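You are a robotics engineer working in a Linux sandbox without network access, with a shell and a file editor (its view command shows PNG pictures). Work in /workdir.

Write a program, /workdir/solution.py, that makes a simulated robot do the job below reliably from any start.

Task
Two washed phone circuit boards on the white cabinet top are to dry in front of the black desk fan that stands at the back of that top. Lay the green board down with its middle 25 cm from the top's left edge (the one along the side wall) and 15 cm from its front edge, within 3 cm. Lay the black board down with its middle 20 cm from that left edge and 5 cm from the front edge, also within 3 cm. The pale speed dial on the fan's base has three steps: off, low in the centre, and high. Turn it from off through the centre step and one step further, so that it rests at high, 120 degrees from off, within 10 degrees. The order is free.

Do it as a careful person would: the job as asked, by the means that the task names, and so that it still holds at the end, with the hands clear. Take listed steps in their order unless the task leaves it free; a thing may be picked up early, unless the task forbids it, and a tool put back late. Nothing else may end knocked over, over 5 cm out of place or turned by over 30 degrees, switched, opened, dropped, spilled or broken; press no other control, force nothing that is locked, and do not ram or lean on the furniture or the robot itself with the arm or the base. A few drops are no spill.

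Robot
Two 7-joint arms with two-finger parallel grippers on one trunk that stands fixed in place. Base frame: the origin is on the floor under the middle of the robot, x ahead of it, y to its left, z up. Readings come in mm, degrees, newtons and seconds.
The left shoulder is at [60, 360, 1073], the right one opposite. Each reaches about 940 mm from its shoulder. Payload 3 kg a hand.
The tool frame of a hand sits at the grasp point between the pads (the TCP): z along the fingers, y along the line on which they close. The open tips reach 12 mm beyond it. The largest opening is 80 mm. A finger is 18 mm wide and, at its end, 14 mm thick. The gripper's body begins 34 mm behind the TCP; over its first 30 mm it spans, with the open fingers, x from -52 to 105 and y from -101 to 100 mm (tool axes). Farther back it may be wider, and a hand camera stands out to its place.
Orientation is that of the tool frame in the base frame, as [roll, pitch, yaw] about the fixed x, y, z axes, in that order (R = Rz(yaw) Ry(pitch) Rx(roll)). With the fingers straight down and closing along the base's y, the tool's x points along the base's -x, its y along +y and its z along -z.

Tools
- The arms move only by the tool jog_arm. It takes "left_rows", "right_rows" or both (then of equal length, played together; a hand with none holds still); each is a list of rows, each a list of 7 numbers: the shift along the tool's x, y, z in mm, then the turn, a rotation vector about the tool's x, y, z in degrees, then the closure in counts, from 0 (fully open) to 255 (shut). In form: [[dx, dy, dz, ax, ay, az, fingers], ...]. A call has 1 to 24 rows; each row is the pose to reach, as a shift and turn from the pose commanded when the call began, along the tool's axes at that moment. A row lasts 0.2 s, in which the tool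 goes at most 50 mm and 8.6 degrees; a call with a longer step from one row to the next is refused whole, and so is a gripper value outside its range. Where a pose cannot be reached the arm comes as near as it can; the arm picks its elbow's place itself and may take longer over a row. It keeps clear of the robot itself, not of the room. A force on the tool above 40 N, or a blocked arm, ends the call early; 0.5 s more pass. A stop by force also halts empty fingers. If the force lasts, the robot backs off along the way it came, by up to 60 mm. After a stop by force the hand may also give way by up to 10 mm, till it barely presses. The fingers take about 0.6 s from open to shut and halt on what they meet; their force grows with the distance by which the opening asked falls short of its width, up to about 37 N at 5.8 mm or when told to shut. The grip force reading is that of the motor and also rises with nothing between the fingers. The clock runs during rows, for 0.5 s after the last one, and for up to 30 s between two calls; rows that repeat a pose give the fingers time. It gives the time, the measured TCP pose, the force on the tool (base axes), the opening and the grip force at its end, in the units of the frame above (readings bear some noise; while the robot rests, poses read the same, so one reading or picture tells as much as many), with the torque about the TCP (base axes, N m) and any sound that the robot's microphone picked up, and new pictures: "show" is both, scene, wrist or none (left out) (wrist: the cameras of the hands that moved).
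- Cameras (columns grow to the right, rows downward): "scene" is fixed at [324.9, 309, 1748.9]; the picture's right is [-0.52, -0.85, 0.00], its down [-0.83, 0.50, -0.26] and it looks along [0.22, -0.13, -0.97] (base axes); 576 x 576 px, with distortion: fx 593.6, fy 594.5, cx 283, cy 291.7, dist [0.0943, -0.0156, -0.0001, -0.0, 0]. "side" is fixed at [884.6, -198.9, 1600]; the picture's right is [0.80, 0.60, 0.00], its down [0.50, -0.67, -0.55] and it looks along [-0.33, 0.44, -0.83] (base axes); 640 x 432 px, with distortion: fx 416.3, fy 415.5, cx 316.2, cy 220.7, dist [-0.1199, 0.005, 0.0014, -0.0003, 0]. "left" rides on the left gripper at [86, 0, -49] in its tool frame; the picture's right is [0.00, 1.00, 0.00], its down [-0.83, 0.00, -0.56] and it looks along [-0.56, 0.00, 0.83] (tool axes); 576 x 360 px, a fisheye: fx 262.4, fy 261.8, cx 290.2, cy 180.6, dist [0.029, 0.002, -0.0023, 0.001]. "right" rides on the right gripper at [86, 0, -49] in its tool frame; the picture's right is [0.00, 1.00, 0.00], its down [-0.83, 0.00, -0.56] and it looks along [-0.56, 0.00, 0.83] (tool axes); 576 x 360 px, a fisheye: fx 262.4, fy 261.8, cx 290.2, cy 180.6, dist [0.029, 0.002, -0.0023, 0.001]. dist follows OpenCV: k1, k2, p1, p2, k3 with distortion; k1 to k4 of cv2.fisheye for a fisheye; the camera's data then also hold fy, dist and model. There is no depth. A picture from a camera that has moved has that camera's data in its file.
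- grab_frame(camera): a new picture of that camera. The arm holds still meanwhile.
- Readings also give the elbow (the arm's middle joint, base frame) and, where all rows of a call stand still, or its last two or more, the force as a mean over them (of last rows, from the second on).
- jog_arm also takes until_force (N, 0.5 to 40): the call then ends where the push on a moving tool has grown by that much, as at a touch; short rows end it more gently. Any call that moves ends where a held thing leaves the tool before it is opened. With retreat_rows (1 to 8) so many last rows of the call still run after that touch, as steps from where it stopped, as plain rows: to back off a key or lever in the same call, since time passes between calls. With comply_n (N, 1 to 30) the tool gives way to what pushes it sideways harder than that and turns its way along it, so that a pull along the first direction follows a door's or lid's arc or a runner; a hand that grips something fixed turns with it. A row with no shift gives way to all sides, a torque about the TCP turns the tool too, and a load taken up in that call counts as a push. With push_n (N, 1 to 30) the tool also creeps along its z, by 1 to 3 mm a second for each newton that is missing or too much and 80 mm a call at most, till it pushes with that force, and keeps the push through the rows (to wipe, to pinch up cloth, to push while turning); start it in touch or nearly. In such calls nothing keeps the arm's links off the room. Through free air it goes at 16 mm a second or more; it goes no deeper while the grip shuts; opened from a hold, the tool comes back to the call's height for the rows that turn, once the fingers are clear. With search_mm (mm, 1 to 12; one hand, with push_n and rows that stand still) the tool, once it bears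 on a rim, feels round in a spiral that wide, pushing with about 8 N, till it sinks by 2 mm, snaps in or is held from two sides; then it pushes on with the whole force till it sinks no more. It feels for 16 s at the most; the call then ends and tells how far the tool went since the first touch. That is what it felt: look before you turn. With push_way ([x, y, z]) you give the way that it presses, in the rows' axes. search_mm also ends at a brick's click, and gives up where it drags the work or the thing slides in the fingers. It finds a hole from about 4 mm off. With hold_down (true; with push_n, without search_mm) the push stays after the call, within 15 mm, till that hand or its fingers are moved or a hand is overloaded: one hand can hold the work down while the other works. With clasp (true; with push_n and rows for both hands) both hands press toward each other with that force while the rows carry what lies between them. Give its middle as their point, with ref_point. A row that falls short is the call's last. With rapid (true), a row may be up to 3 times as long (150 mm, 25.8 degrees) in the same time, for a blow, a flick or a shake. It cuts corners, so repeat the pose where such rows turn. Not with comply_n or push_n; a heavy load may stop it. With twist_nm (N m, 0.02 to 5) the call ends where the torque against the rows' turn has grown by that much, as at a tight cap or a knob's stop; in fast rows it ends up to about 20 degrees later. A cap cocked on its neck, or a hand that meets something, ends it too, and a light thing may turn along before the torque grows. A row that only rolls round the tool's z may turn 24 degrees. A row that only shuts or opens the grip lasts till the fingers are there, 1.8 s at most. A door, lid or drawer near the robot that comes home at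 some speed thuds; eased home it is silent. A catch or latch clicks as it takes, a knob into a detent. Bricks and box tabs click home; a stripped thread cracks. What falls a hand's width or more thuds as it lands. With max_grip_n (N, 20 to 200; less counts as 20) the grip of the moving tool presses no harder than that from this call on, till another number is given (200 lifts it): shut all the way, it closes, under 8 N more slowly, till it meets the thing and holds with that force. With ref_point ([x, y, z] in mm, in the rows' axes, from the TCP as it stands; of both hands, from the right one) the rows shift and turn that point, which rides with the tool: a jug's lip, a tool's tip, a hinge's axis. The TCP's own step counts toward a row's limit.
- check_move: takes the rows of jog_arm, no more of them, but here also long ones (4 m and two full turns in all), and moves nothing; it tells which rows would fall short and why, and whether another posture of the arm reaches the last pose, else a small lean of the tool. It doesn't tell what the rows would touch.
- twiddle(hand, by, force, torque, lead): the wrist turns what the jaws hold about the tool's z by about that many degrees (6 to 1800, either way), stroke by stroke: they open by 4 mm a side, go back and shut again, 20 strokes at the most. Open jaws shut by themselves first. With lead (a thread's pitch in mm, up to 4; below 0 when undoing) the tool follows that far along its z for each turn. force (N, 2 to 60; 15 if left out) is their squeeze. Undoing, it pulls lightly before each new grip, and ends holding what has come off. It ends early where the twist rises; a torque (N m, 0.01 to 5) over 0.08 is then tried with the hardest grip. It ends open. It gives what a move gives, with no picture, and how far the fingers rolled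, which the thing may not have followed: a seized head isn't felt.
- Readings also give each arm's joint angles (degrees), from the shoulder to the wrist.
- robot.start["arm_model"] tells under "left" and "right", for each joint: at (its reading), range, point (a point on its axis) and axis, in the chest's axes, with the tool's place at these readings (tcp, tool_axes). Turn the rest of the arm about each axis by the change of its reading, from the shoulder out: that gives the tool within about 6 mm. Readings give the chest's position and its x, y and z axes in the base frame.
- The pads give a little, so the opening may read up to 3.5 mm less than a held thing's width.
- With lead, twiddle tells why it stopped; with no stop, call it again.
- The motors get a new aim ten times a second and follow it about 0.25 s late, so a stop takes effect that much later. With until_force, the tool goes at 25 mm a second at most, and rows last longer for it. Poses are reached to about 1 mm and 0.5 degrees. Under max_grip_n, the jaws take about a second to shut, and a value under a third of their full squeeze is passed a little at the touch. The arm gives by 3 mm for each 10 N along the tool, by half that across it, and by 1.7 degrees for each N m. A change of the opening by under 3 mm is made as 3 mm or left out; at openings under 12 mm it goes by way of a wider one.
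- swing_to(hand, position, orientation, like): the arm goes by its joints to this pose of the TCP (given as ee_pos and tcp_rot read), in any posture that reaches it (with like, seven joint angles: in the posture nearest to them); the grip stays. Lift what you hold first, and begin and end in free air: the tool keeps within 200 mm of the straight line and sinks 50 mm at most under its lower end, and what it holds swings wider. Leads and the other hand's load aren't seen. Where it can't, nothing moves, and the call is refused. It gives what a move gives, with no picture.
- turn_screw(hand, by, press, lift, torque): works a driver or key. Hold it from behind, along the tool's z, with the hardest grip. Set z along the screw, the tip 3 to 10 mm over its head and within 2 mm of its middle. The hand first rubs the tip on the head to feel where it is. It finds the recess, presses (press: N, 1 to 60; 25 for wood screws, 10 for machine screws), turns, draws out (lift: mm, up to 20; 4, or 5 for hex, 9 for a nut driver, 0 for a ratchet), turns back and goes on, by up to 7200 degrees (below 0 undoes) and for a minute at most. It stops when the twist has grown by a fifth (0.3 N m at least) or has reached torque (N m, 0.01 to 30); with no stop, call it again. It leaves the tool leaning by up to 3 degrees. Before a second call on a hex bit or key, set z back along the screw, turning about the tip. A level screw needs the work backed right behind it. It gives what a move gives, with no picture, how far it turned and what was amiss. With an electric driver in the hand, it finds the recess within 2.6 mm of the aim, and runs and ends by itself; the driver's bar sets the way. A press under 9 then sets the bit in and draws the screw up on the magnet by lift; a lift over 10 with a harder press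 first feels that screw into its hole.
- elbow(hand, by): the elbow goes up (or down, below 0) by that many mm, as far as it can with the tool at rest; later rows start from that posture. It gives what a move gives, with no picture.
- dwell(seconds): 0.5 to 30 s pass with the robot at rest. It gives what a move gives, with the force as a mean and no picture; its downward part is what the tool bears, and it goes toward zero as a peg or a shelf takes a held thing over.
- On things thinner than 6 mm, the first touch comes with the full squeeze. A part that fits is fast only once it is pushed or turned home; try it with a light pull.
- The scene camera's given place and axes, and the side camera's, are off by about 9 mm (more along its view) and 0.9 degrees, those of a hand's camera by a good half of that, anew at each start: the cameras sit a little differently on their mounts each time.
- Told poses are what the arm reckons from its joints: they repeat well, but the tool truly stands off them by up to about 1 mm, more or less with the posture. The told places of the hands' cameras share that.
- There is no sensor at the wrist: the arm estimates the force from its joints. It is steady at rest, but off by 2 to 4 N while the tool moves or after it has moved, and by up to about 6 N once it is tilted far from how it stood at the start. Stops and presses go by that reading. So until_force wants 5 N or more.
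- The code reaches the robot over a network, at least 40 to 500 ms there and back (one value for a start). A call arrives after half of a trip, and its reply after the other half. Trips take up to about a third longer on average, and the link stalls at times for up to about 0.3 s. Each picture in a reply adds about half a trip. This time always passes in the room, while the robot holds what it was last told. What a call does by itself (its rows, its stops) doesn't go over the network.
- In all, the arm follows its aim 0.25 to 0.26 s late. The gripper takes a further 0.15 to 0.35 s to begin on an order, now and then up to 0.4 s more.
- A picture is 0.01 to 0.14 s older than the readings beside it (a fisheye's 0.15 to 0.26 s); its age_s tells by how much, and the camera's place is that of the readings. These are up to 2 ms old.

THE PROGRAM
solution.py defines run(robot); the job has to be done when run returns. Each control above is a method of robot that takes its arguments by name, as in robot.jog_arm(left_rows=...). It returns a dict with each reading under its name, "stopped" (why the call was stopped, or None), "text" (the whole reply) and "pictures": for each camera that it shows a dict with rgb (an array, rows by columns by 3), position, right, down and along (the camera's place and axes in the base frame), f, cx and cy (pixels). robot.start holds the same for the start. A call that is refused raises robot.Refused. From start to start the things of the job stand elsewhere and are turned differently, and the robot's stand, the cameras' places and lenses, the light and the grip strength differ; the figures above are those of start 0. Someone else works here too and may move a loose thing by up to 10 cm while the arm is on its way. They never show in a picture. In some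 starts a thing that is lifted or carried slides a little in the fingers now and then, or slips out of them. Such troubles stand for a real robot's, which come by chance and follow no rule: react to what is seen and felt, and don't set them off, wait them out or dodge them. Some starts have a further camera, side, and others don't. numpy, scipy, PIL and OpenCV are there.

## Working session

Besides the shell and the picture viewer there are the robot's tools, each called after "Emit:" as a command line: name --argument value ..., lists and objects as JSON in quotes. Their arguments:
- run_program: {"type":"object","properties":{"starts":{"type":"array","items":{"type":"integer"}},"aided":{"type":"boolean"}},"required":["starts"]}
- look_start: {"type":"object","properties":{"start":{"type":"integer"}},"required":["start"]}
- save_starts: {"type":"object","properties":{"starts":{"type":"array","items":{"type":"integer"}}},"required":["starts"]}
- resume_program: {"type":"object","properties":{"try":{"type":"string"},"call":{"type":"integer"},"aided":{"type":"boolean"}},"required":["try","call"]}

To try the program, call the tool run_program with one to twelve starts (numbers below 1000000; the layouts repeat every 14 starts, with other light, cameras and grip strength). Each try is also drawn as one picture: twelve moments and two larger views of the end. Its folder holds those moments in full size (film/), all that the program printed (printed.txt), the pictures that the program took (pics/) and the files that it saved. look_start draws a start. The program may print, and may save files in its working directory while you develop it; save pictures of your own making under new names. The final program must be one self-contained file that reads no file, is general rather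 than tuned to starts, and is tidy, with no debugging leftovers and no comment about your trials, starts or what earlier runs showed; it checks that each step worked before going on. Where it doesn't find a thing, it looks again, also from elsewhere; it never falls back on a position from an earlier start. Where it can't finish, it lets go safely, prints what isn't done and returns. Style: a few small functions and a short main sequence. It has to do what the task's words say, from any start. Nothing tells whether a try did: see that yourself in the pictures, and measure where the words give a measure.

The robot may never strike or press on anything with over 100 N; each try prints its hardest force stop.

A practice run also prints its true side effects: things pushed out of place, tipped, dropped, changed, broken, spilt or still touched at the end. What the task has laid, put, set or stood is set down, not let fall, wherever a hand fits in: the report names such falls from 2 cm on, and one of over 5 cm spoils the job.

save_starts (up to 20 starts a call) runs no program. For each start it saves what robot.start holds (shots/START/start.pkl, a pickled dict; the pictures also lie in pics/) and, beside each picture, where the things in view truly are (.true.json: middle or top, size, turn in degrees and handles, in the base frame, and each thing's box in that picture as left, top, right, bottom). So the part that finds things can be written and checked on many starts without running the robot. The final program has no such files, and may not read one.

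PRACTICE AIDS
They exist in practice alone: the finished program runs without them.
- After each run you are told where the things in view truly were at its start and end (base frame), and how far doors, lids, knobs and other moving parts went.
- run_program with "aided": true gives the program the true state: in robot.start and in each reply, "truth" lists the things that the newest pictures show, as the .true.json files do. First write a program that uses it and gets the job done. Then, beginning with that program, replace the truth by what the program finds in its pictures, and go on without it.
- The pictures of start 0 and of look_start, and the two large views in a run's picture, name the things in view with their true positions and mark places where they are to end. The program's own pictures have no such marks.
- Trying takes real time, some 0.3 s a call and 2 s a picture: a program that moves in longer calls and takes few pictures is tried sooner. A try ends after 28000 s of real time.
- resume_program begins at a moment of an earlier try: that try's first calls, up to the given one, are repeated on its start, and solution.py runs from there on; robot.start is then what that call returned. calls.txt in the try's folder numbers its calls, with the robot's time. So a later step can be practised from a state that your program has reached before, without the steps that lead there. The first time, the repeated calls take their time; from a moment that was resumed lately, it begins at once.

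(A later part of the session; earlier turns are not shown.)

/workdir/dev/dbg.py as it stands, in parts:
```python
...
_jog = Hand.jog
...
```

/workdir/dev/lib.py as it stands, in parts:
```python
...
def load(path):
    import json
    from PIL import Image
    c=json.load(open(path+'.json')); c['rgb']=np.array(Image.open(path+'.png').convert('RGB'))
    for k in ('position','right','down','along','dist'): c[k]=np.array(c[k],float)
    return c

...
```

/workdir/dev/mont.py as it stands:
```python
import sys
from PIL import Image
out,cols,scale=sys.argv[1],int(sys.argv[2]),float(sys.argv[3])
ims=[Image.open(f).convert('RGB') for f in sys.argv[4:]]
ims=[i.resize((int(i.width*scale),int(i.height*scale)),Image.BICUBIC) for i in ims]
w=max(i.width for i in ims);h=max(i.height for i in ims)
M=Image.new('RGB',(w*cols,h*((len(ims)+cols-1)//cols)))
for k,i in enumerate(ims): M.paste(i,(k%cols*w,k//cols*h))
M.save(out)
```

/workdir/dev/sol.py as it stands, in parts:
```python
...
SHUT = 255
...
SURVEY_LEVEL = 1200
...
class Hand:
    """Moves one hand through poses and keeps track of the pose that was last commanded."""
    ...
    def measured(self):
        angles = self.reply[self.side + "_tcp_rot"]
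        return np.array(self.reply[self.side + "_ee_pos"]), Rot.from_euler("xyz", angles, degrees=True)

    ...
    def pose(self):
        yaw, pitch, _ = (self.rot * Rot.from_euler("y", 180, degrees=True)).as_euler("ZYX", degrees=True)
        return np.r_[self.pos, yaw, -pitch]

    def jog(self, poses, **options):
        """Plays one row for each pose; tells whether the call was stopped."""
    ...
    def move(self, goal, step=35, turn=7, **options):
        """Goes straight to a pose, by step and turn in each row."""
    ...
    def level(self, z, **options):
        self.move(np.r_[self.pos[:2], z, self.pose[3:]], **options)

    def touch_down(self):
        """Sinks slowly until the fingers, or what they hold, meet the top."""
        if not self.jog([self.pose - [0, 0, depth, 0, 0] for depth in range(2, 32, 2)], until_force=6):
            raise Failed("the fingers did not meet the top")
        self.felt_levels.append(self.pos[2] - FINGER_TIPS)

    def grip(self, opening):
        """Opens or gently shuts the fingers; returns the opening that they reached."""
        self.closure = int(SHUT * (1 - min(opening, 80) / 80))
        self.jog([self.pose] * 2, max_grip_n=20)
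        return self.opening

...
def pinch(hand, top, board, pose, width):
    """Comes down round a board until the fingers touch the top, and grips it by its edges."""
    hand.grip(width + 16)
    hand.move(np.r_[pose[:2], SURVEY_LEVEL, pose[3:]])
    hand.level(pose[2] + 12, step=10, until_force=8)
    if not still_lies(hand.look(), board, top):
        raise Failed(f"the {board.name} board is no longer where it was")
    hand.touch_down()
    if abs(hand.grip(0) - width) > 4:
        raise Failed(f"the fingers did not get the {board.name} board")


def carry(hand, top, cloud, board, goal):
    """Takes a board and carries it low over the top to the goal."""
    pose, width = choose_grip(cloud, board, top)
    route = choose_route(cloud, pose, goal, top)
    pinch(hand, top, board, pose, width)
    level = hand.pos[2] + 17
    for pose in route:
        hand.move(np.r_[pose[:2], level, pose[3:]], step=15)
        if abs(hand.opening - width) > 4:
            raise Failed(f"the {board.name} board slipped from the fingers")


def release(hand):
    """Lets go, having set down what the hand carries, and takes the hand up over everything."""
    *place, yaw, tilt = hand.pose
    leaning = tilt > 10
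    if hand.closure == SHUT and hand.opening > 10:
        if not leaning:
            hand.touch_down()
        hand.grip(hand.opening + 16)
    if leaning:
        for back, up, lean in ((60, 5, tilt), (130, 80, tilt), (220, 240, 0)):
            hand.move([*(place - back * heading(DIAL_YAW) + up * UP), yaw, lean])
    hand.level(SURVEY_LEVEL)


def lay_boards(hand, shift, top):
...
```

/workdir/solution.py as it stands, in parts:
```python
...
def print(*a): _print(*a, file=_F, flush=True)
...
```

View /workdir/runs/007_start0/film.png

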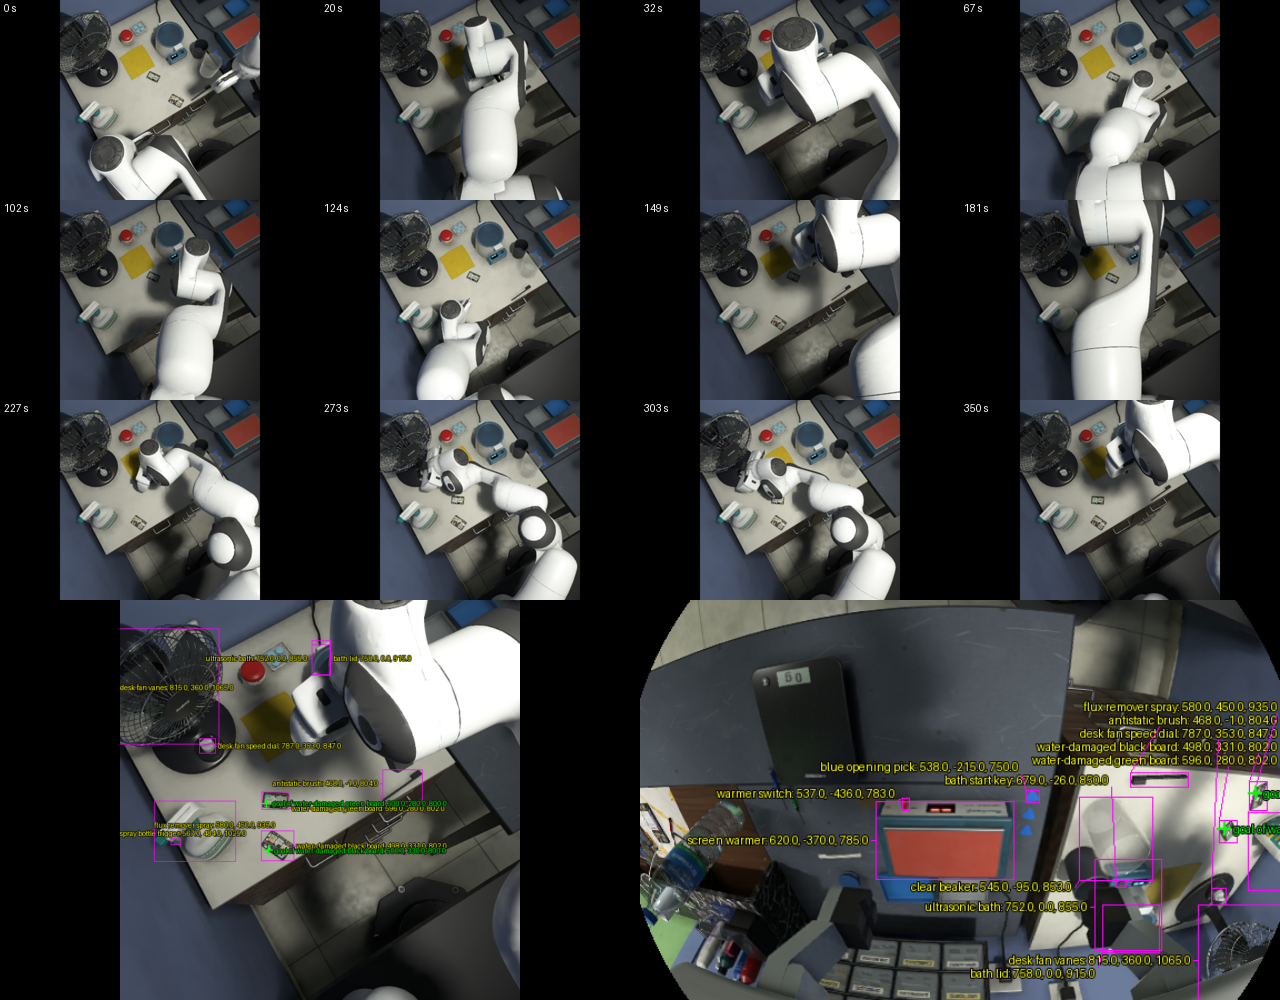

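```bash
cd /workdir; grep -n "" runs/007_start0/calls.txt | sed -n '56,66p' | cut -c1-200; ls runs/007_start0/film; python3 dev/mont.py /tmp/m.png 3 0.9 runs/007_start0/film/05_* runs/007_start0/film/08_* runs/007_start0/film/09_*
```

```text
56:56 124.6 s jog_arm
57:57 127.6 s jog_arm
58:58 128.8 s jog_arm
59:59 130.8 s jog_arm
60:60 131.0 s grab_frame
61:61 132.3 s jog_arm
62:62 132.4 s grab_frame
63:63 133.8 s jog_arm
64:64 133.9 s grab_frame
65:65 135.2 s jog_arm
66:66 135.3 s grab_frame
00_0s.png
01_20s.png
02_32s.png
03_67s.png
04_102s.png
05_124s.png
06_149s.png
07_181s.png
08_227s.png
09_273s.png
10_303s.png
11_350s.png
```

View /tmp/m.png

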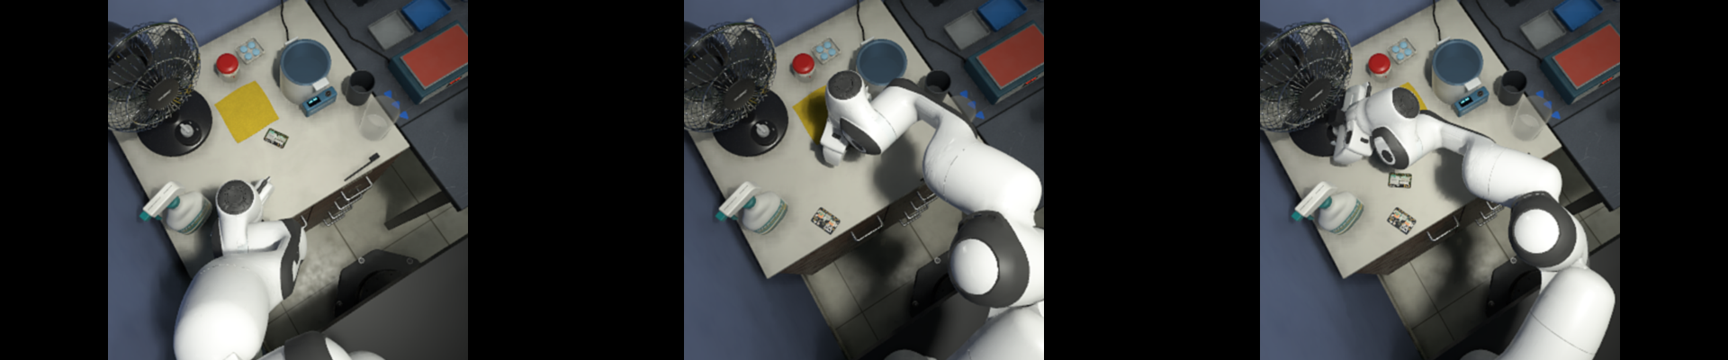

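```bash
cd /workdir; sed -n '50,55p' runs/007_start0/calls.txt; python3 -c "
import pickle;M=pickle.load(open('shots/0/start.pkl','rb'))['arm_model']['left'];print(M['range'])"
cat dev/sol.py > solution.py; cat >> solution.py <<'E'
def run(robot):
    h = Hand(robot, "left"); h.closure = 255
    print(robot.start["text"][:700])
    for k in range(2):
        h.touch_down(); print([l for l in h.reply["text"].split("\n") if not l.startswith(("right","chest"))])
E
```

```text
50 112.8 s jog_arm
51 114.0 s jog_arm
52 116.6 s jog_arm
53 117.6 s jog_arm
54 120.2 s jog_arm
55 123.6 s jog_arm
[[-164.0, 164.0], [-99.0, 99.0], [-164.0, 164.0], [6.0, 174.0], [-164.0, 164.0], [-33.0, 179.0], [-209.0, 119.0]]
```

Emit:
resume_program --try "runs/007_start0" --call 54 --aided true

```text
start 0: the program ran to its end; ended at 125 s after 2 calls; force stops 0; side effects: wet board is still touched; picture: runs/008_start0/film.png
truly, at the start (base frame, mm): water-damaged green board middle [660.0, 153.0, 802.0], turned 32.0 degrees; spares cabinet top top [600.0, 190.0, 800.0], turned -90.0 degrees; water-damaged black board middle [496.0, 121.0, 802.0], turned 29.0 degrees; desk fan speed dial middle [787.0, 353.0, 847.0], turned to 0.0 degrees (shut 0.0, open 120.0); spray bottle trigger middle [567.0, 484.0, 1025.0], turned to -0.0 degrees (shut 0.0, open 20.0); clear beaker middle [545.0, -95.0, 853.0], turned -90.0 degrees; antistatic brush middle [468.0, -1.0, 804.0], turned -86.0 degrees; flux remover spray middle [580.0, 450.0, 935.0], turned -70.0 degrees; grey tool pot middle [650.0, -110.0, 840.0], turned -90.0 degrees; bath start key middle [679.0, -26.0, 850.0], slid to -0.0 (shut 0.0, open 2.0); blue opening pick middle [538.0, -215.0, 750.0],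 turned -81.0 degrees; bath lid middle [758.0, 0.0, 915.0], turned to -0.0 degrees (shut 0.0, open 105.0); blue opening pick middle [579.0, -214.0, 750.0], turned -100.0 degrees; ultrasonic bath middle [752.0, 0.0, 855.0], turned -90.0 degrees; blue opening pick middle [619.0, -214.0, 750.0], turned -95.0 degrees; desk fan vanes middle [815.0, 360.0, 1065.0], turned to 0.0 degrees (shut 0.0, open 180.0)
truly, at the end (base frame, mm): water-damaged green board middle [660.0, 153.0, 802.0], turned 32.0 degrees; spares cabinet top top [600.0, 190.0, 800.0], turned -90.0 degrees; water-damaged black board middle [498.0, 332.0, 802.0], turned 24.0 degrees; desk fan speed dial middle [787.0, 353.0, 847.0], turned to 0.0 degrees (shut 0.0, open 120.0); flux remover spray middle [580.0, 450.0, 935.0], turned -70.0 degrees; spray bottle trigger middle [567.0, 484.0, 1025.0], turned to -0.0 degrees (shut 0.0, open 20.0); yellow microfibre cloth middle [774.0, 182.0, 801.0], its own corners [[701.0, 252.0, 804.0], [705.0, 115.0, 801.0], [842.0, 115.0, 804.0], [839.0, 252.0, 801.0]], 100% lying open; antistatic brush middle [468.0, -1.0, 804.0], turned -86.0 degrees; desk fan middle [855.0, 371.0, 999.0], turned -75.0 degrees; batteries drawer middle [614.0, 8.0, 677.0], slid to 0.0 (shut 0.0, open 340.0); cabinet door middle [459.0, 335.0, 426.0], turned to 0.0 degrees (shut 0.0, open 88.0); bath start key middle [679.0, -26.0, 850.0], slid to -0.0 (shut 0.0, open 2.0); desk fan vanes middle [815.0, 360.0, 1065.0], turned to 0.0 degrees (shut 0.0, open 180.0); warmer switch middle [537.0, -436.0, 783.0], slid to -0.0 (shut 0.0, open 16.0); ultrasonic bath middle [752.0, 0.0, 855.0], turned -90.0 degrees; clear beaker middle [545.0, -95.0, 853.0], turned -90.0 degrees
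truly, parts that move: desk fan speed dial turns from 0 (shut) to 120 (open) degrees: 0 at the start, 0 to 0 on the way, 0 at the end; spray bottle trigger turns from 0 (shut) to 20 (open) degrees: -0 at the start, -0 to -0 on the way, -0 at the end; bath start key slides from 0 (shut) to 2 (open) mm: -0 at the start, -0 to -0 on the way, -0 at the end; bath lid turns from 0 (shut) to 105 (open) degrees: -0 at the start, -0 to -0 on the way, -0 at the end; desk fan vanes turns from 0 (shut) to 180 (open) degrees: 0 at the start, 0 to 0 on the way, 0 at the end; warmer switch slides from 0 (shut) to 16 (open) mm: -0 at the start, -0 to -0 on the way, -0 at the end; batteries drawer slides from 0 (shut) to 340 (open) mm: 0 at the start, 0 to 0 on the way, 0 at the end; dial turns from 0 (shut) to 355 (open) degrees: 0 at the start, 0 to 0 on the way, 0 at the end
time: 120.2
left_ee_pos: [498.6, 332.0, 828.9]
left_tcp_rot: [-180.0, 0.1, -155.0]
left_contact_force: [0.6, -1.8, 0.9]
left_torque: [0.22, -0.07, 0.05]
left_opening: 43.4
left_grip_force: 17.6
left_joint angles: [-46.5, 16.6, 44.9, 147.4, -30.5, 23.6, 50.5]
left_elbow: [203.0, 425.9, 1359.1]
right_ee_pos: [350.0, -330.2, 1130.4]
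right_tcp_rot: [179.9, 0.0, -180.0]
right_contact_force: [-2.8, -1.7, 1.9]
right_torque: [0.23, -0.21, 0.03]
right_opening: 80.0
right_grip_force: 0.0
right_joint angles: [22.1, -51.4, -12.5, 152.2, -9.9, 78.7, 16.2]
right_elbow: [-114.9, -451.2, 1333.0]
left joints allow a turn about the tool's z of: [280.0, -80.0]
chest position: [0.1, -0.1, 1073.0]
chest axes: [[
['time: 123.6', 'left_ee_pos: [499.5, 332.3, 815.3]', 'left_tcp_rot: [179.8, 0.6, -155.1]', 'left_contact_force: [0.4, -1.4, 0.1]', 'left_torque: [0.03, 0.03, -0.04]', 'left_opening: 43.4', 'left_grip_force: 17.9', 'left_joint angles: [-37.3, 17.5, 35.7, 147.1, -30.7, 20.8, 50.9]', 'left_elbow: [215.1, 418.1, 1354.0]', "left joints allow a turn about the tool's z of: [280.0, -130.0]", 'the left forearm leant on something, up to 48 N', 'hardest press of base, trunk or arm so far: 47 N', 'stops so far: 1', 'stopped in row 10 (left hand): the arm was blocked; the commanded pose is now the measured one']
['time: 124.9', 'left_ee_pos: [499.4, 332.4, 812.5]', 'left_tcp_rot: [179.9, 0.6, -155.1]', 'left_contact_force: [0.1, -1.1, 0.7]', 'left_torque: [0.04, -0.07, 0.07]', 'left_opening: 43.5', 'left_grip_force: 17.9', 'left_joint angles: [-36.9, 18.0, 35.0, 146.9, -31.4, 20.5, 51.4]', 'left_elbow: [218.1, 419.1, 1353.0]', "left joints allow a turn about the tool's z of: [280.0, -140.0]", 'hardest press of base, trunk or arm so far: 47 N', 'stops so far: 1', "stopped in row 4 (left hand): the force on the tool changed by as much as was asked; the commanded pose now lies on the row's line, as far along as the tool got"]
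```

```bash
cd /workdir; cat dev/sol.py > solution.py; cat >> solution.py <<'E'
def run(robot):
    h = Hand(robot, "left"); h.closure = 255
    def say(): r=h.reply; print(h.measured()[0], r["left_joint angles"], r["left_elbow"], r["left_contact_force"], [l[:60] for l in r["text"].split("\n") if "leant" in l or "stopped" in l])
    say()
    for k in range(4):
        h.jog([h.pose-[0,0,2,0,0],h.pose-[0,0,4,0,0]], until_force=6); say()
    for k in range(2):
        h.jog([h.pose]*5); say()
    from PIL import Image
    for c in ("scene","side"): robot.grab_frame(camera=c)
E
```

```text
(no output)
```

Emit:
resume_program --try "runs/007_start0" --call 54 --aided true

```text
start 0: the program ran to its end; ended at 128 s after 8 calls; force stops 0; side effects: wet board is still touched; picture: runs/009_start0/film.png
truly, at the start (base frame, mm): water-damaged green board middle [660.0, 153.0, 802.0], turned 32.0 degrees; spares cabinet top top [600.0, 190.0, 800.0], turned -90.0 degrees; water-damaged black board middle [496.0, 121.0, 802.0], turned 29.0 degrees; desk fan speed dial middle [787.0, 353.0, 847.0], turned to 0.0 degrees (shut 0.0, open 120.0); spray bottle trigger middle [567.0, 484.0, 1025.0], turned to -0.0 degrees (shut 0.0, open 20.0); clear beaker middle [545.0, -95.0, 853.0], turned -90.0 degrees; antistatic brush middle [468.0, -1.0, 804.0], turned -86.0 degrees; flux remover spray middle [580.0, 450.0, 935.0], turned -70.0 degrees; grey tool pot middle [650.0, -110.0, 840.0], turned -90.0 degrees; bath start key middle [679.0, -26.0, 850.0], slid to -0.0 (shut 0.0, open 2.0); blue opening pick middle [538.0, -215.0, 750.0], turned -81.0 degrees; bath lid middle [758.0, 0.0, 915.0], turned to -0.0 degrees (shut 0.0, open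 105.0); blue opening pick middle [579.0, -214.0, 750.0], turned -100.0 degrees; ultrasonic bath middle [752.0, 0.0, 855.0], turned -90.0 degrees; blue opening pick middle [619.0, -214.0, 750.0], turned -95.0 degrees; desk fan vanes middle [815.0, 360.0, 1065.0], turned to 0.0 degrees (shut 0.0, open 180.0)
truly, at the end (base frame, mm): water-damaged green board middle [660.0, 153.0, 802.0], turned 32.0 degrees; spares cabinet top top [600.0, 190.0, 800.0], turned -90.0 degrees; water-damaged black board middle [497.0, 330.0, 806.0], turned 24.0 degrees; desk fan speed dial middle [787.0, 353.0, 847.0], turned to 0.0 degrees (shut 0.0, open 120.0); flux remover spray middle [580.0, 450.0, 935.0], turned -70.0 degrees; spray bottle trigger middle [567.0, 484.0, 1025.0], turned to -0.0 degrees (shut 0.0, open 20.0); yellow microfibre cloth middle [774.0, 182.0, 801.0], its own corners [[701.0, 252.0, 804.0], [705.0, 115.0, 801.0], [842.0, 115.0, 804.0], [839.0, 252.0, 801.0]], 100% lying open; antistatic brush middle [468.0, -1.0, 804.0], turned -86.0 degrees; desk fan middle [855.0, 371.0, 999.0], turned -75.0 degrees; batteries drawer middle [614.0, 8.0, 677.0], slid to 0.0 (shut 0.0, open 340.0); cabinet door middle [459.0, 335.0, 426.0], turned to 0.0 degrees (shut 0.0, open 88.0); bath start key middle [679.0, -26.0, 850.0], slid to -0.0 (shut 0.0, open 2.0); desk fan vanes middle [815.0, 360.0, 1065.0], turned to 0.0 degrees (shut 0.0, open 180.0); warmer switch middle [537.0, -436.0, 783.0], slid to -0.0 (shut 0.0, open 16.0); ultrasonic bath middle [752.0, 0.0, 855.0], turned -90.0 degrees; clear beaker middle [545.0, -95.0, 853.0], turned -90.0 degrees
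truly, parts that move: desk fan speed dial turns from 0 (shut) to 120 (open) degrees: 0 at the start, 0 to 0 on the way, 0 at the end; spray bottle trigger turns from 0 (shut) to 20 (open) degrees: -0 at the start, -0 to -0 on the way, -0 at the end; bath start key slides from 0 (shut) to 2 (open) mm: -0 at the start, -0 to -0 on the way, -0 at the end; bath lid turns from 0 (shut) to 105 (open) degrees: -0 at the start, -0 to -0 on the way, -0 at the end; desk fan vanes turns from 0 (shut) to 180 (open) degrees: 0 at the start, 0 to 0 on the way, 0 at the end; batteries drawer slides from 0 (shut) to 340 (open) mm: 0 at the start, 0 to 0 on the way, 0 at the end; cabinet door turns from 0 (shut) to 88 (open) degrees: 0 at the start, 0 to 0 on the way, 0 at the end; warmer switch slides from 0 (shut) to 16 (open) mm: -0 at the start, -0 to -0 on the way, -0 at the end
[498.6 332.  828.9] [-46.5, 16.6, 44.9, 147.4, -30.5, 23.6, 50.5] [203.0, 425.9, 1359.1] [0.6, -1.8, 0.9] []
[498.8 332.6 825. ] [-45.6, 17.3, 43.8, 147.1, -31.7, 23.2, 51.4] [206.0, 427.9, 1357.0] [0.3, -0.1, 0.3] []
[498.7 331.7 821.3] [-44.7, 18.0, 42.7, 146.9, -32.9, 22.9, 52.2] [210.1, 430.1, 1355.0] [-0.3, -0.8, 0.8] ['the left forearm leant on something, up to 6 N']
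[498.1 331.6 818.5] [-43.9, 18.5, 41.6, 146.9, -34.0, 22.4, 53.1] [212.0, 429.8, 1353.0] [0.0, -0.2, 0.1] ['the left forearm leant on something, up to 21 N']
[498.6 331.1 815.7] [-42.9, 19.1, 40.4, 146.6, -35.2, 22.0, 54.0] [216.0, 430.9, 1350.8] [-0.2, -0.1, 0.2] ['the left forearm leant on something, up to 37 N']
[498.6 331.  815.7] [-42.9, 19.1, 40.4, 146.6, -35.2, 22.0, 54.0] [216.0, 430.9, 1350.8] [-0.2, -0.2, 0.1] ['the left forearm leant on something, up to 41 N']
[498.6 331.  815.7] [-42.9, 19.1, 40.4, 146.6, -35.2, 22.0, 54.0] [216.0, 430.9, 1350.8] [-0.3, -0.2, 0.1] ['the left forearm leant on something, up to 41 N']
```

```bash
cd /workdir; ls runs/009_start0/pics; python3 dev/mont.py /tmp/m.png 2 1 $(ls runs/009_start0/pics/*scene.png | tail -1) $(ls runs/009_start0/pics/*side.png | tail -1)
```

```text
077_scene.json
077_scene.png
078_side.json
078_side.png
```

View /tmp/m.png

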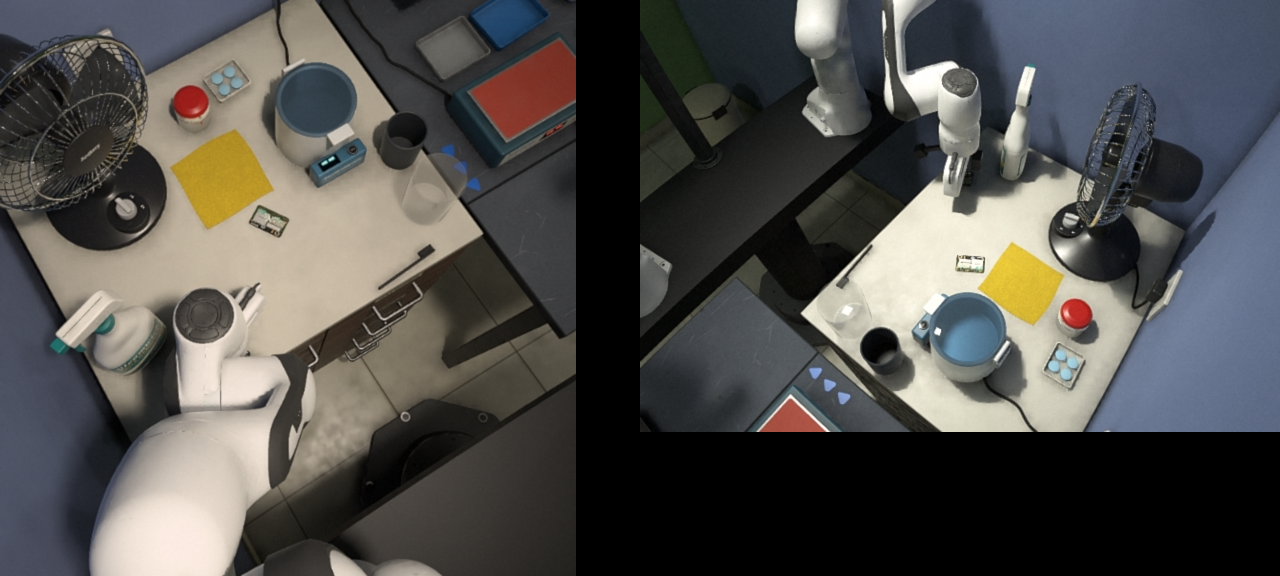

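```bash
cd /workdir; python3 - <<'E'
s=open('dev/sol.py').read()
def rep(a,b):
    global s
    assert s.count(a)==1,(s.count(a),a)
    s=s.replace(a,b)
rep('''    def touch_down(self):''','''    def raise_elbow(self):
        """Left to itself the elbow drifts sideways; at its highest it is clear of the side wall."""
        self.reply = self.robot.elbow(hand=self.side, by=200)

    def touch_down(self):''')
rep('''    hand.move(np.r_[pose[:2], SURVEY_LEVEL, pose[3:]])
''','''    hand.move(np.r_[pose[:2], SURVEY_LEVEL, pose[3:]])
    hand.raise_elbow()
''')
rep('''step=15)
        if abs''','''step=15)
        hand.raise_elbow()
        if abs''')
rep('''    hand.level(SURVEY_LEVEL)
''','''    hand.level(SURVEY_LEVEL)
    hand.raise_elbow()
''')
open('dev/sol.py','w').write(s)
d=open('dev/dbg.py').read()
i=d.index('def _j(');j=d.index('_look = ')
d=d[:i]+'''def _say(self, tag):
    r = self.reply
    _TRUTH.update({t['name']: t for t in r.get('truth', [])})
    extra = [l[:70] for l in r['text'].split('\\n') if not l.startswith(('left_', 'right', 'time', 'chest', 'left joints', 'hardest', 'stops so'))]
    print('  %s t%.0f' % (tag, r['time']), self.pose.round().astype(int), 'e', self.measured()[0] - self.pos, 'F', r['left_contact_force'], 'op', self.opening,
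          'q', np.round(r['left_joint angles']).astype(int), 'el', np.round(r['left_elbow']).astype(int), *extra)
def _j(self, poses, **o):
    s = _jog(self, poses, **o)
    if self.side == 'left': _say(self, 'J')
    return s
Hand.jog = _j
_el = Hand.raise_elbow
def _e(self):
    _el(self); _say(self, 'E')
Hand.raise_elbow = _e
'''+d[j:]
open('dev/dbg.py','w').write(d)
E
cat dev/sol.py dev/dbg.py > solution.py
```

```text
(no output)
```

Emit:
run_program --starts '[0]' --aided true

```text
start 0: the program ran to its end; ended at 426 s after 215 calls; force stops 0; side effects: none; picture: runs/010_start0/film.png
truly, at the start (base frame, mm): water-damaged green board middle [660.0, 153.0, 802.0], turned 32.0 degrees; spares cabinet top top [600.0, 190.0, 800.0], turned -90.0 degrees; water-damaged black board middle [496.0, 121.0, 802.0], turned 29.0 degrees; desk fan speed dial middle [787.0, 353.0, 847.0], turned to 0.0 degrees (shut 0.0, open 120.0); spray bottle trigger middle [567.0, 484.0, 1025.0], turned to -0.0 degrees (shut 0.0, open 20.0); clear beaker middle [545.0, -95.0, 853.0], turned -90.0 degrees; antistatic brush middle [468.0, -1.0, 804.0], turned -86.0 degrees; flux remover spray middle [580.0, 450.0, 935.0], turned -70.0 degrees; grey tool pot middle [650.0, -110.0, 840.0], turned -90.0 degrees; bath start key middle [679.0, -26.0, 850.0], slid to -0.0 (shut 0.0, open 2.0); blue opening pick middle [538.0, -215.0, 750.0], turned -81.0 degrees; bath lid middle [758.0, 0.0, 915.0], turned to -0.0 degrees (shut 0.0, open 105.0); blue opening pick middle [579.0, -214.0, 750.0], turned -100.0 degrees; ultrasonic bath middle [752.0, 0.0, 855.0], turned -90.0 degrees; blue opening pick middle [619.0, -214.0, 750.0], turned -95.0 degrees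; desk fan vanes middle [815.0, 360.0, 1065.0], turned to 0.0 degrees (shut 0.0, open 180.0)
truly, at the end (base frame, mm): water-damaged green board middle [597.0, 279.0, 802.0], turned 55.0 degrees; spares cabinet top top [600.0, 190.0, 800.0], turned -90.0 degrees; water-damaged black board middle [496.0, 331.0, 802.0], turned 25.0 degrees; desk fan speed dial middle [787.0, 353.0, 847.0], turned to 120.0 degrees (shut 0.0, open 120.0); spray bottle trigger middle [567.0, 484.0, 1025.0], turned to -0.0 degrees (shut 0.0, open 20.0); desk fan vanes middle [815.0, 360.0, 1065.0], turned to 231073.0 degrees (shut 0.0, open 180.0); bath lid middle [758.0, 0.0, 915.0], turned to -0.0 degrees (shut 0.0, open 105.0); warmer switch middle [537.0, -436.0, 783.0], slid to -0.0 (shut 0.0, open 16.0); bath start key middle [679.0, -26.0, 850.0], slid to -0.0 (shut 0.0, open 2.0); clear beaker middle [545.0, -95.0, 853.0], turned -90.0 degrees; antistatic brush middle [468.0, -1.0, 804.0], turned -86.0 degrees; screen warmer middle [620.0, -370.0, 785.0], turned -90.0 degrees; flux remover spray middle [580.0, 450.0, 935.0], turned -70.0 degrees; blue opening pick middle [538.0, -215.0, 750.0], turned -81.0 degrees; ultrasonic bath middle [752.0, 0.0, 855.0], turned -90.0 degrees
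truly, parts that move: desk fan speed dial turns from 0 (shut) to 120 (open) degrees: 0 at the start, 0 to 120 on the way, 120 at the end; spray bottle trigger turns from 0 (shut) to 20 (open) degrees: -0 at the start, -0 to -0 on the way, -0 at the end; bath start key slides from 0 (shut) to 2 (open) mm: -0 at the start, -0 to -0 on the way, -0 at the end; bath lid turns from 0 (shut) to 105 (open) degrees: -0 at the start, -0 to -0 on the way, -0 at the end; desk fan vanes turns from 0 (shut) to 180 (open) degrees: 0 at the start, 0 to 231073 on the way, 231073 at the end; warmer switch slides from 0 (shut) to 16 (open) mm: -0 at the start, -0 to -0 on the way, -0 at the end; batteries drawer slides from 0 (shut) to 340 (open) mm: 0 at the start, 0 to 0 on the way, 0 at the end; dial turns from 0 (shut) to 355 (open) degrees: 0 at the start, 0 to 0 on the way, 0 at the end
```

```bash
cd /workdir; grep -E "^  [JE] |^Look|leant" runs/010_start0/dbg.txt | sed -E 's/ e \[.*\] op / /; s/ +/ /g; s/stopped in row [0-9]+ \(left hand\)//' | cut -c1-135 | awk '{k=$3$4$5$6$7$8; if (k!=p || $1=="E") print; p=k}' | grep -v "1200 0 0\]" | head -75
```

```text
 J t4 [ 370 330 1150 0 0] 80.0 q [ -7 -47 10 147 7 79 -2] el [-111 325 1349]
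 J t13 [ 551 135 1100 0 0] 80.0 q [ -4 -3 29 117 1 65 24] el [ 121 325 1392]
 J t17 [ 551 78 1020 70 0] 80.0 q [ 1 7 30 119 -4 56 103] el [ 169 317 1378]
 J t20 [531 135 990 0 -25] 80.0 q [-10 17 35 110 1 79 25] el [ 223 342 1355]
 J t23 [ 561 194 1020 -80 0] 80.0 q [-18 0 36 127 0 54 -62] el [ 137 334 1389]
 J t26 [ 560 193 1200 -80 0] 80.0 q [-17 -8 33 107 4 80 -65] el [ 98 325 1395]
 E t27 [ 560 193 1200 -80 0] 80.0 q [-17 -8 33 107 4 80 -65] el [ 99 325 1395] left hand out of reach, approached as far as the arm can
 J t51 [ 497 121 1200 29 0] 60.0 q [-30 -20 50 112 15 81 46] el [ 43 277 1388]
 E t52 [ 497 121 1200 29 0] 60.0 q [-21 -16 43 112 12 80 48] el [ 50 296 1393] left hand out of reach, approached as far as the arm can
 J t63 [497 121 962 29 0] 60.0 q [-20 0 48 136 0 44 58] el [ 135 321 1389]
 J t69 [497 121 824 29 0] 60.0 q [-10 23 36 136 -29 28 78] el [ 251 346 1337]
 J t72 [496 121 812 29 0] 60.0 q [ -9 25 34 136 -31 26 80] el [ 259 345 1331] : the force on the tool changed by as much
 J t74 [496 121 812 29 0] 43.4 q [ -9 25 34 136 -31 27 80] el [ 259 344 1331]
 J t75 [497 121 830 29 0] 43.4 q [-11 22 36 137 -28 28 78] el [ 246 346 1341]
 E t76 [497 121 830 29 0] 43.4 q [ 2 20 25 137 -19 26 72] el [ 235 321 1346] left hand out of reach, approached as far as the arm can: 
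 J t78 [497 226 830 29 0] 43.4 q [ -9 14 23 145 -15 23 58] el [ 214 350 1361]
 E t79 [497 226 830 29 0] 43.4 q [ -9 14 23 145 -15 23 58] el [ 214 350 1361] left hand out of reach, approached as far as the arm can:
 J t80 [497 226 830 25 0] 43.4 q [-10 14 24 145 -16 23 54] el [ 214 352 1361]
 E t81 [497 226 830 25 0] 43.4 q [-10 14 24 145 -16 23 54] el [ 214 352 1361] left hand out of reach, approached as far as the arm can:
 J t83 [497 330 830 25 0] 43.4 q [-19 11 21 149 -12 21 38] el [ 200 378 1368]
 E t84 [497 330 830 25 0] 43.4 q [-19 11 21 149 -12 21 38] el [ 200 378 1368] left hand out of reach, approached as far as the arm can:
 J t87 [496 331 812 25 0] 43.4 q [-18 15 19 148 -16 18 40] el [ 216 382 1359] : the force on the tool changed by as muc
 J t88 [496 331 812 25 0] 59.4 q [-18 15 19 148 -16 18 40] el [ 216 382 1359]
 J t91 [ 496 331 1200 25 0] 59.4 q [-20 -24 20 123 8 80 22] el [ 17 314 1393]
 E t92 [ 496 331 1200 25 0] 59.4 q [-20 -24 20 123 8 80 22] el [ 17 314 1393] left hand out of reach, approached as far as the arm can:
 J t111 [ 501 165 1201 0 0] 76.0 q [ -9 -17 28 115 8 79 17] el [ 45 318 1397]
 J t114 [ 661 153 1200 -58 0] 76.0 q [ -5 16 29 80 -8 86 -34] el [ 221 334 1356]
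 E t115 [ 661 153 1200 -58 0] 76.0 q [ -5 16 29 80 -8 86 -34] el [ 221 334 1356] left hand out of reach, approached as far as the arm c
 J t125 [661 153 962 -58 0] 76.0 q [ -6 24 28 106 -14 54 -30] el [ 259 343 1332]
 J t131 [661 153 824 -58 0] 76.0 q [ -2 38 22 107 -21 40 -26] el [ 314 338 1277]
 J t134 [659 152 814 -58 0] 76.0 q [ -2 38 22 107 -22 38 -25] el [ 317 336 1273] : the force on the tool changed by as much
 J t135 [659 152 814 -58 0] 59.2 q [ -2 38 22 107 -22 39 -25] el [ 317 338 1273]
 J t136 [661 153 831 -58 0] 59.1 q [ -2 37 23 107 -20 41 -26] el [ 312 339 1280]
 E t137 [661 153 831 -58 0] 59.1 q [ 8 35 12 107 -10 39 -33] el [ 302 309 1286] left hand out of reach, approached as far as the arm ca
 J t139 [629 216 831 -58 0] 59.1 q [ 3 28 11 119 -9 34 -38] el [ 281 334 1312]
 E t140 [629 216 831 -58 0] 59.1 q [ 3 28 11 118 -9 34 -38] el [ 281 334 1312] left hand out of reach, approached as far as the arm can
 J t141 [629 216 831 -45 0] 59.1 q [ 5 28 9 119 -7 34 -27] el [ 280 328 1313]
 E t142 [629 216 831 -45 0] 59.1 q [ 5 28 9 119 -7 34 -27] el [ 280 328 1313] left hand out of reach, approached as far as the arm can:
 J t143 [601 272 830 -45 0] 44.5 q [ 0 24 9 127 -6 30 -32] el [ 261 348 1330] : the held thing left the tool; the comman
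Looking again: : the held thing left the tool; the commanded pose is now the measured one.
 J t146 [601 272 816 -45 0] 0.0 q [ 1 25 8 127 -7 28 -31] el [ 269 346 1323] : the force on the tool changed by as muc
 J t148 [601 272 816 -45 0] 16.1 q [ 1 25 8 127 -7 28 -31] el [ 269 346 1323]
 J t151 [ 601 272 1200 -45 0] 16.1 q [ -1 -3 10 103 0 80 -36] el [ 126 347 1393]
 E t152 [ 601 272 1200 -45 0] 16.1 q [ -1 -3 10 103 0 80 -36] el [ 126 347 1393] left hand out of reach, approached as far as the arm c
 J t173 [ 611 250 1200 45 0] 54.0 q [-4 0 15 99 0 81 56] el [ 142 344 1389]
 E t174 [ 611 250 1200 45 0] 54.0 q [-4 0 15 99 0 81 56] el [ 142 344 1389] left hand out of reach, approached as far as the arm can: r
 J t184 [611 250 962 45 0] 54.0 q [ -2 10 14 122 -3 48 58] el [ 197 346 1369]
 J t191 [611 250 824 45 0] 54.0 q [ -2 26 12 124 -10 31 63] el [ 273 348 1321]
Looking again: the green board is no longer where it was.
 J t194 [ 611 250 1200 45 0] 54.0 q [ -3 0 15 100 0 81 56] el [ 140 344 1389]
 E t195 [ 611 250 1200 45 0] 54.0 q [ -3 0 15 100 0 81 56] el [ 140 344 1389] left hand out of reach, approached as far as the arm can:
 J t216 [ 471 135 1201 0 0] 55.2 q [ 6 -18 20 118 6 79 24] el [ 33 335 1398]
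 J t218 [ 552 230 1200 48 0] 55.2 q [ -4 -10 18 110 3 79 60] el [ 84 337 1398]
 E t219 [ 552 230 1200 48 0] 55.2 q [ -4 -10 17 110 3 80 60] el [ 84 337 1398] left hand out of reach, approached as far as the arm can
 J t229 [552 230 962 48 0] 55.2 q [ -3 2 18 134 -1 45 64] el [ 152 340 1386]
 J t236 [552 230 824 48 0] 55.2 q [ 0 20 14 135 -11 26 71] el [ 244 341 1342]
 J t238 [552 231 812 48 0] 55.2 q [ -2 22 15 135 -13 24 72] el [ 253 345 1336] : the force on the tool changed by as much
 J t239 [552 231 812 48 0] 41.9 q [ -2 22 15 135 -13 25 72] el [ 253 345 1336]
 J t240 [552 230 830 48 0] 38.1 q [ -2 20 16 135 -12 27 71] el [ 241 345 1344]
 E t241 [552 230 830 48 0] 38.1 q [ -2 20 16 135 -12 27 71] el [ 241 345 1344] left hand out of reach, approached as far as the arm can
 J t243 [574 255 830 48 0] 38.1 q [ -4 21 15 132 -12 28 68] el [ 251 353 1338]
 E t244 [574 255 830 48 0] 38.1 q [ -4 21 15 132 -12 28 68] el [ 250 353 1338] left hand out of reach, approached as far as the arm can
 J t245 [574 255 829 55 0] 33.1 q [ -3 21 13 132 -10 28 74] el [ 250 350 1338] : the held thing left the tool; the comman
Looking again: : the held thing left the tool; the commanded pose is now the measured one.
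 J t247 [575 254 816 55 0] 0.0 q [ -2 23 13 132 -11 26 75] el [ 259 350 1332] : the force on the tool changed by as much
 J t248 [575 254 816 55 0] 16.1 q [ -2 23 13 132 -11 26 75] el [ 259 350 1332]
 J t251 [ 575 254 1200 55 0] 16.1 q [ -4 -7 15 108 2 79 65] el [ 100 342 1397]
 E t252 [ 575 254 1200 55 0] 16.1 q [ -4 -7 15 108 2 79 65] el [ 100 342 1397] left hand out of reach, approached as far as the arm can
 J t274 [ 575 253 1200 54 0] 54.8 q [ -2 -7 13 107 1 79 65] el [ 103 343 1396]
 E t275 [ 575 253 1200 54 0] 54.8 q [ -2 -7 13 107 1 79 65] el [ 102 343 1396] left hand out of reach, approached as far as the arm can
 J t285 [575 253 962 54 0] 54.8 q [ -1 5 13 130 -2 45 67] el [ 166 344 1381]
 J t292 [575 253 824 54 0] 54.8 q [ -1 22 12 132 -10 27 73] el [ 254 347 1336]
 J t294 [576 254 812 54 0] 54.8 q [ -1 24 12 132 -11 26 74] el [ 261 347 1330] : the force on the tool changed by as much
 J t296 [576 254 812 54 0] 38.1 q [ -1 24 12 132 -11 26 74] el [ 261 347 1330]
 J t297 [575 253 830 54 0] 38.1 q [ -1 21 12 132 -10 28 73] el [ 250 347 1339]
```

```bash
cd /workdir; python3 - <<'E'
s=open('dev/sol.py').read()
def rep(a,b):
    global s
    assert s.count(a)==1,(s.count(a),a)
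    s=s.replace(a,b)
rep('self.jog([self.pose] * 2, max_grip_n=20)','self.jog([self.pose] * 8, max_grip_n=20)')
rep('if hand.closure == SHUT and hand.opening > 10:','if hand.closure == SHUT and hand.grip(0) > 10:')
open('dev/sol.py','w').write(s)
E
cat > dev/sm.py <<'E'
"""compact summary of dbg.txt of runs"""
import sys,re,glob
for run in sorted(glob.glob(sys.argv[1]),key=lambda s:int(s.split('start')[1])):
    L=open(run+'/dbg.txt').read().replace('np.float64','').replace('array','').replace('np.int64','').split('\n')
    num=lambda s:[float(x) for x in re.findall(r'-?\d+\.?\d*',s)]
    el=[num(re.search(r' el \[(.*?)\]',l).group(1)) for l in L if ' el [' in l]
    q=[num(re.search(r' q \[(.*?)\]',l).group(1)) for l in L if ' q [' in l]
    out=[run[5:],'ely<=%d'%max(e[1] for e in el),'q7<=%d'%max(a[6] for a in q)];prev=''
    for l in L:
        if '[calibrate' in l: out.append('z%.1f'%num(l)[-1])
        if '[choose_grip' in l: n=num(l.split(']',1)[1]);out.append('\n    grip(%d,%d y%d w%d room%d)'%(n[0],n[1],n[3],n[5],n[6]))
        if '[choose_route' in l: n=num(l.split(']',1)[1]);out.append('to y%d room%d'%(n[3],n[5]))
        if 'force on the tool changed' in l: n=num(l);out.append('T%.0f'%n[3])
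        elif 'stopped' in l and l.startswith('  J'): out.append('STOP:'+l.split('hand)')[-1][:30])
        if 'leant' in l: out.append('LEANT'+l.split('leant')[1][:30])
        if l.startswith('Look') and 'stopped' not in l or l.startswith(('Giv','Not')): out.append('<'+l[14:60]+'>')
        if '[fit_knob' in l: n=num(l.split(']',1)[1]);out.append(('\n    ' if 'spot_knob' in prev else '')+'K(%.1f,%.1f,%d)'%(n[0],n[1],n[3]))
        if 'click' in l: out.append('click')
        prev=l
    F=[num(re.search(r' F \[(.*?)\]',l).group(1)) for l in L if re.search(r' 45\] e',l)]
    if F: out.append('Fdial%.0f'%max(sum(x*x for x in f)**.5 for f in F))
    print(*out)
E
cat dev/sol.py dev/dbg.py > solution.py; python3 dev/sm.py 'runs/010_start*'
```

```text
010_start0 ely<=382 q7<=118 z802.7 
    grip(496,121 y29 w44 room37) to y25 room42 T812 T812 
    grip(660,152 y-58 w60 room38) to y-45 room46 T814 STOP:: the held thing left the tool T816 
    grip(611,250 y45 w38 room32) to y-45 room38 < the green board is no longer where it was.> 
    grip(552,230 y48 w38 room48) to y55 room42 T812 STOP:: the held thing left the tool T816 
    grip(574,253 y54 w38 room37) to y55 room37 T812 T812 K(788.8,353.2,21) K(788.3,353.2,18) click click K(788.8,352.2,72) K(788.8,352.7,72) Fdial7
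```

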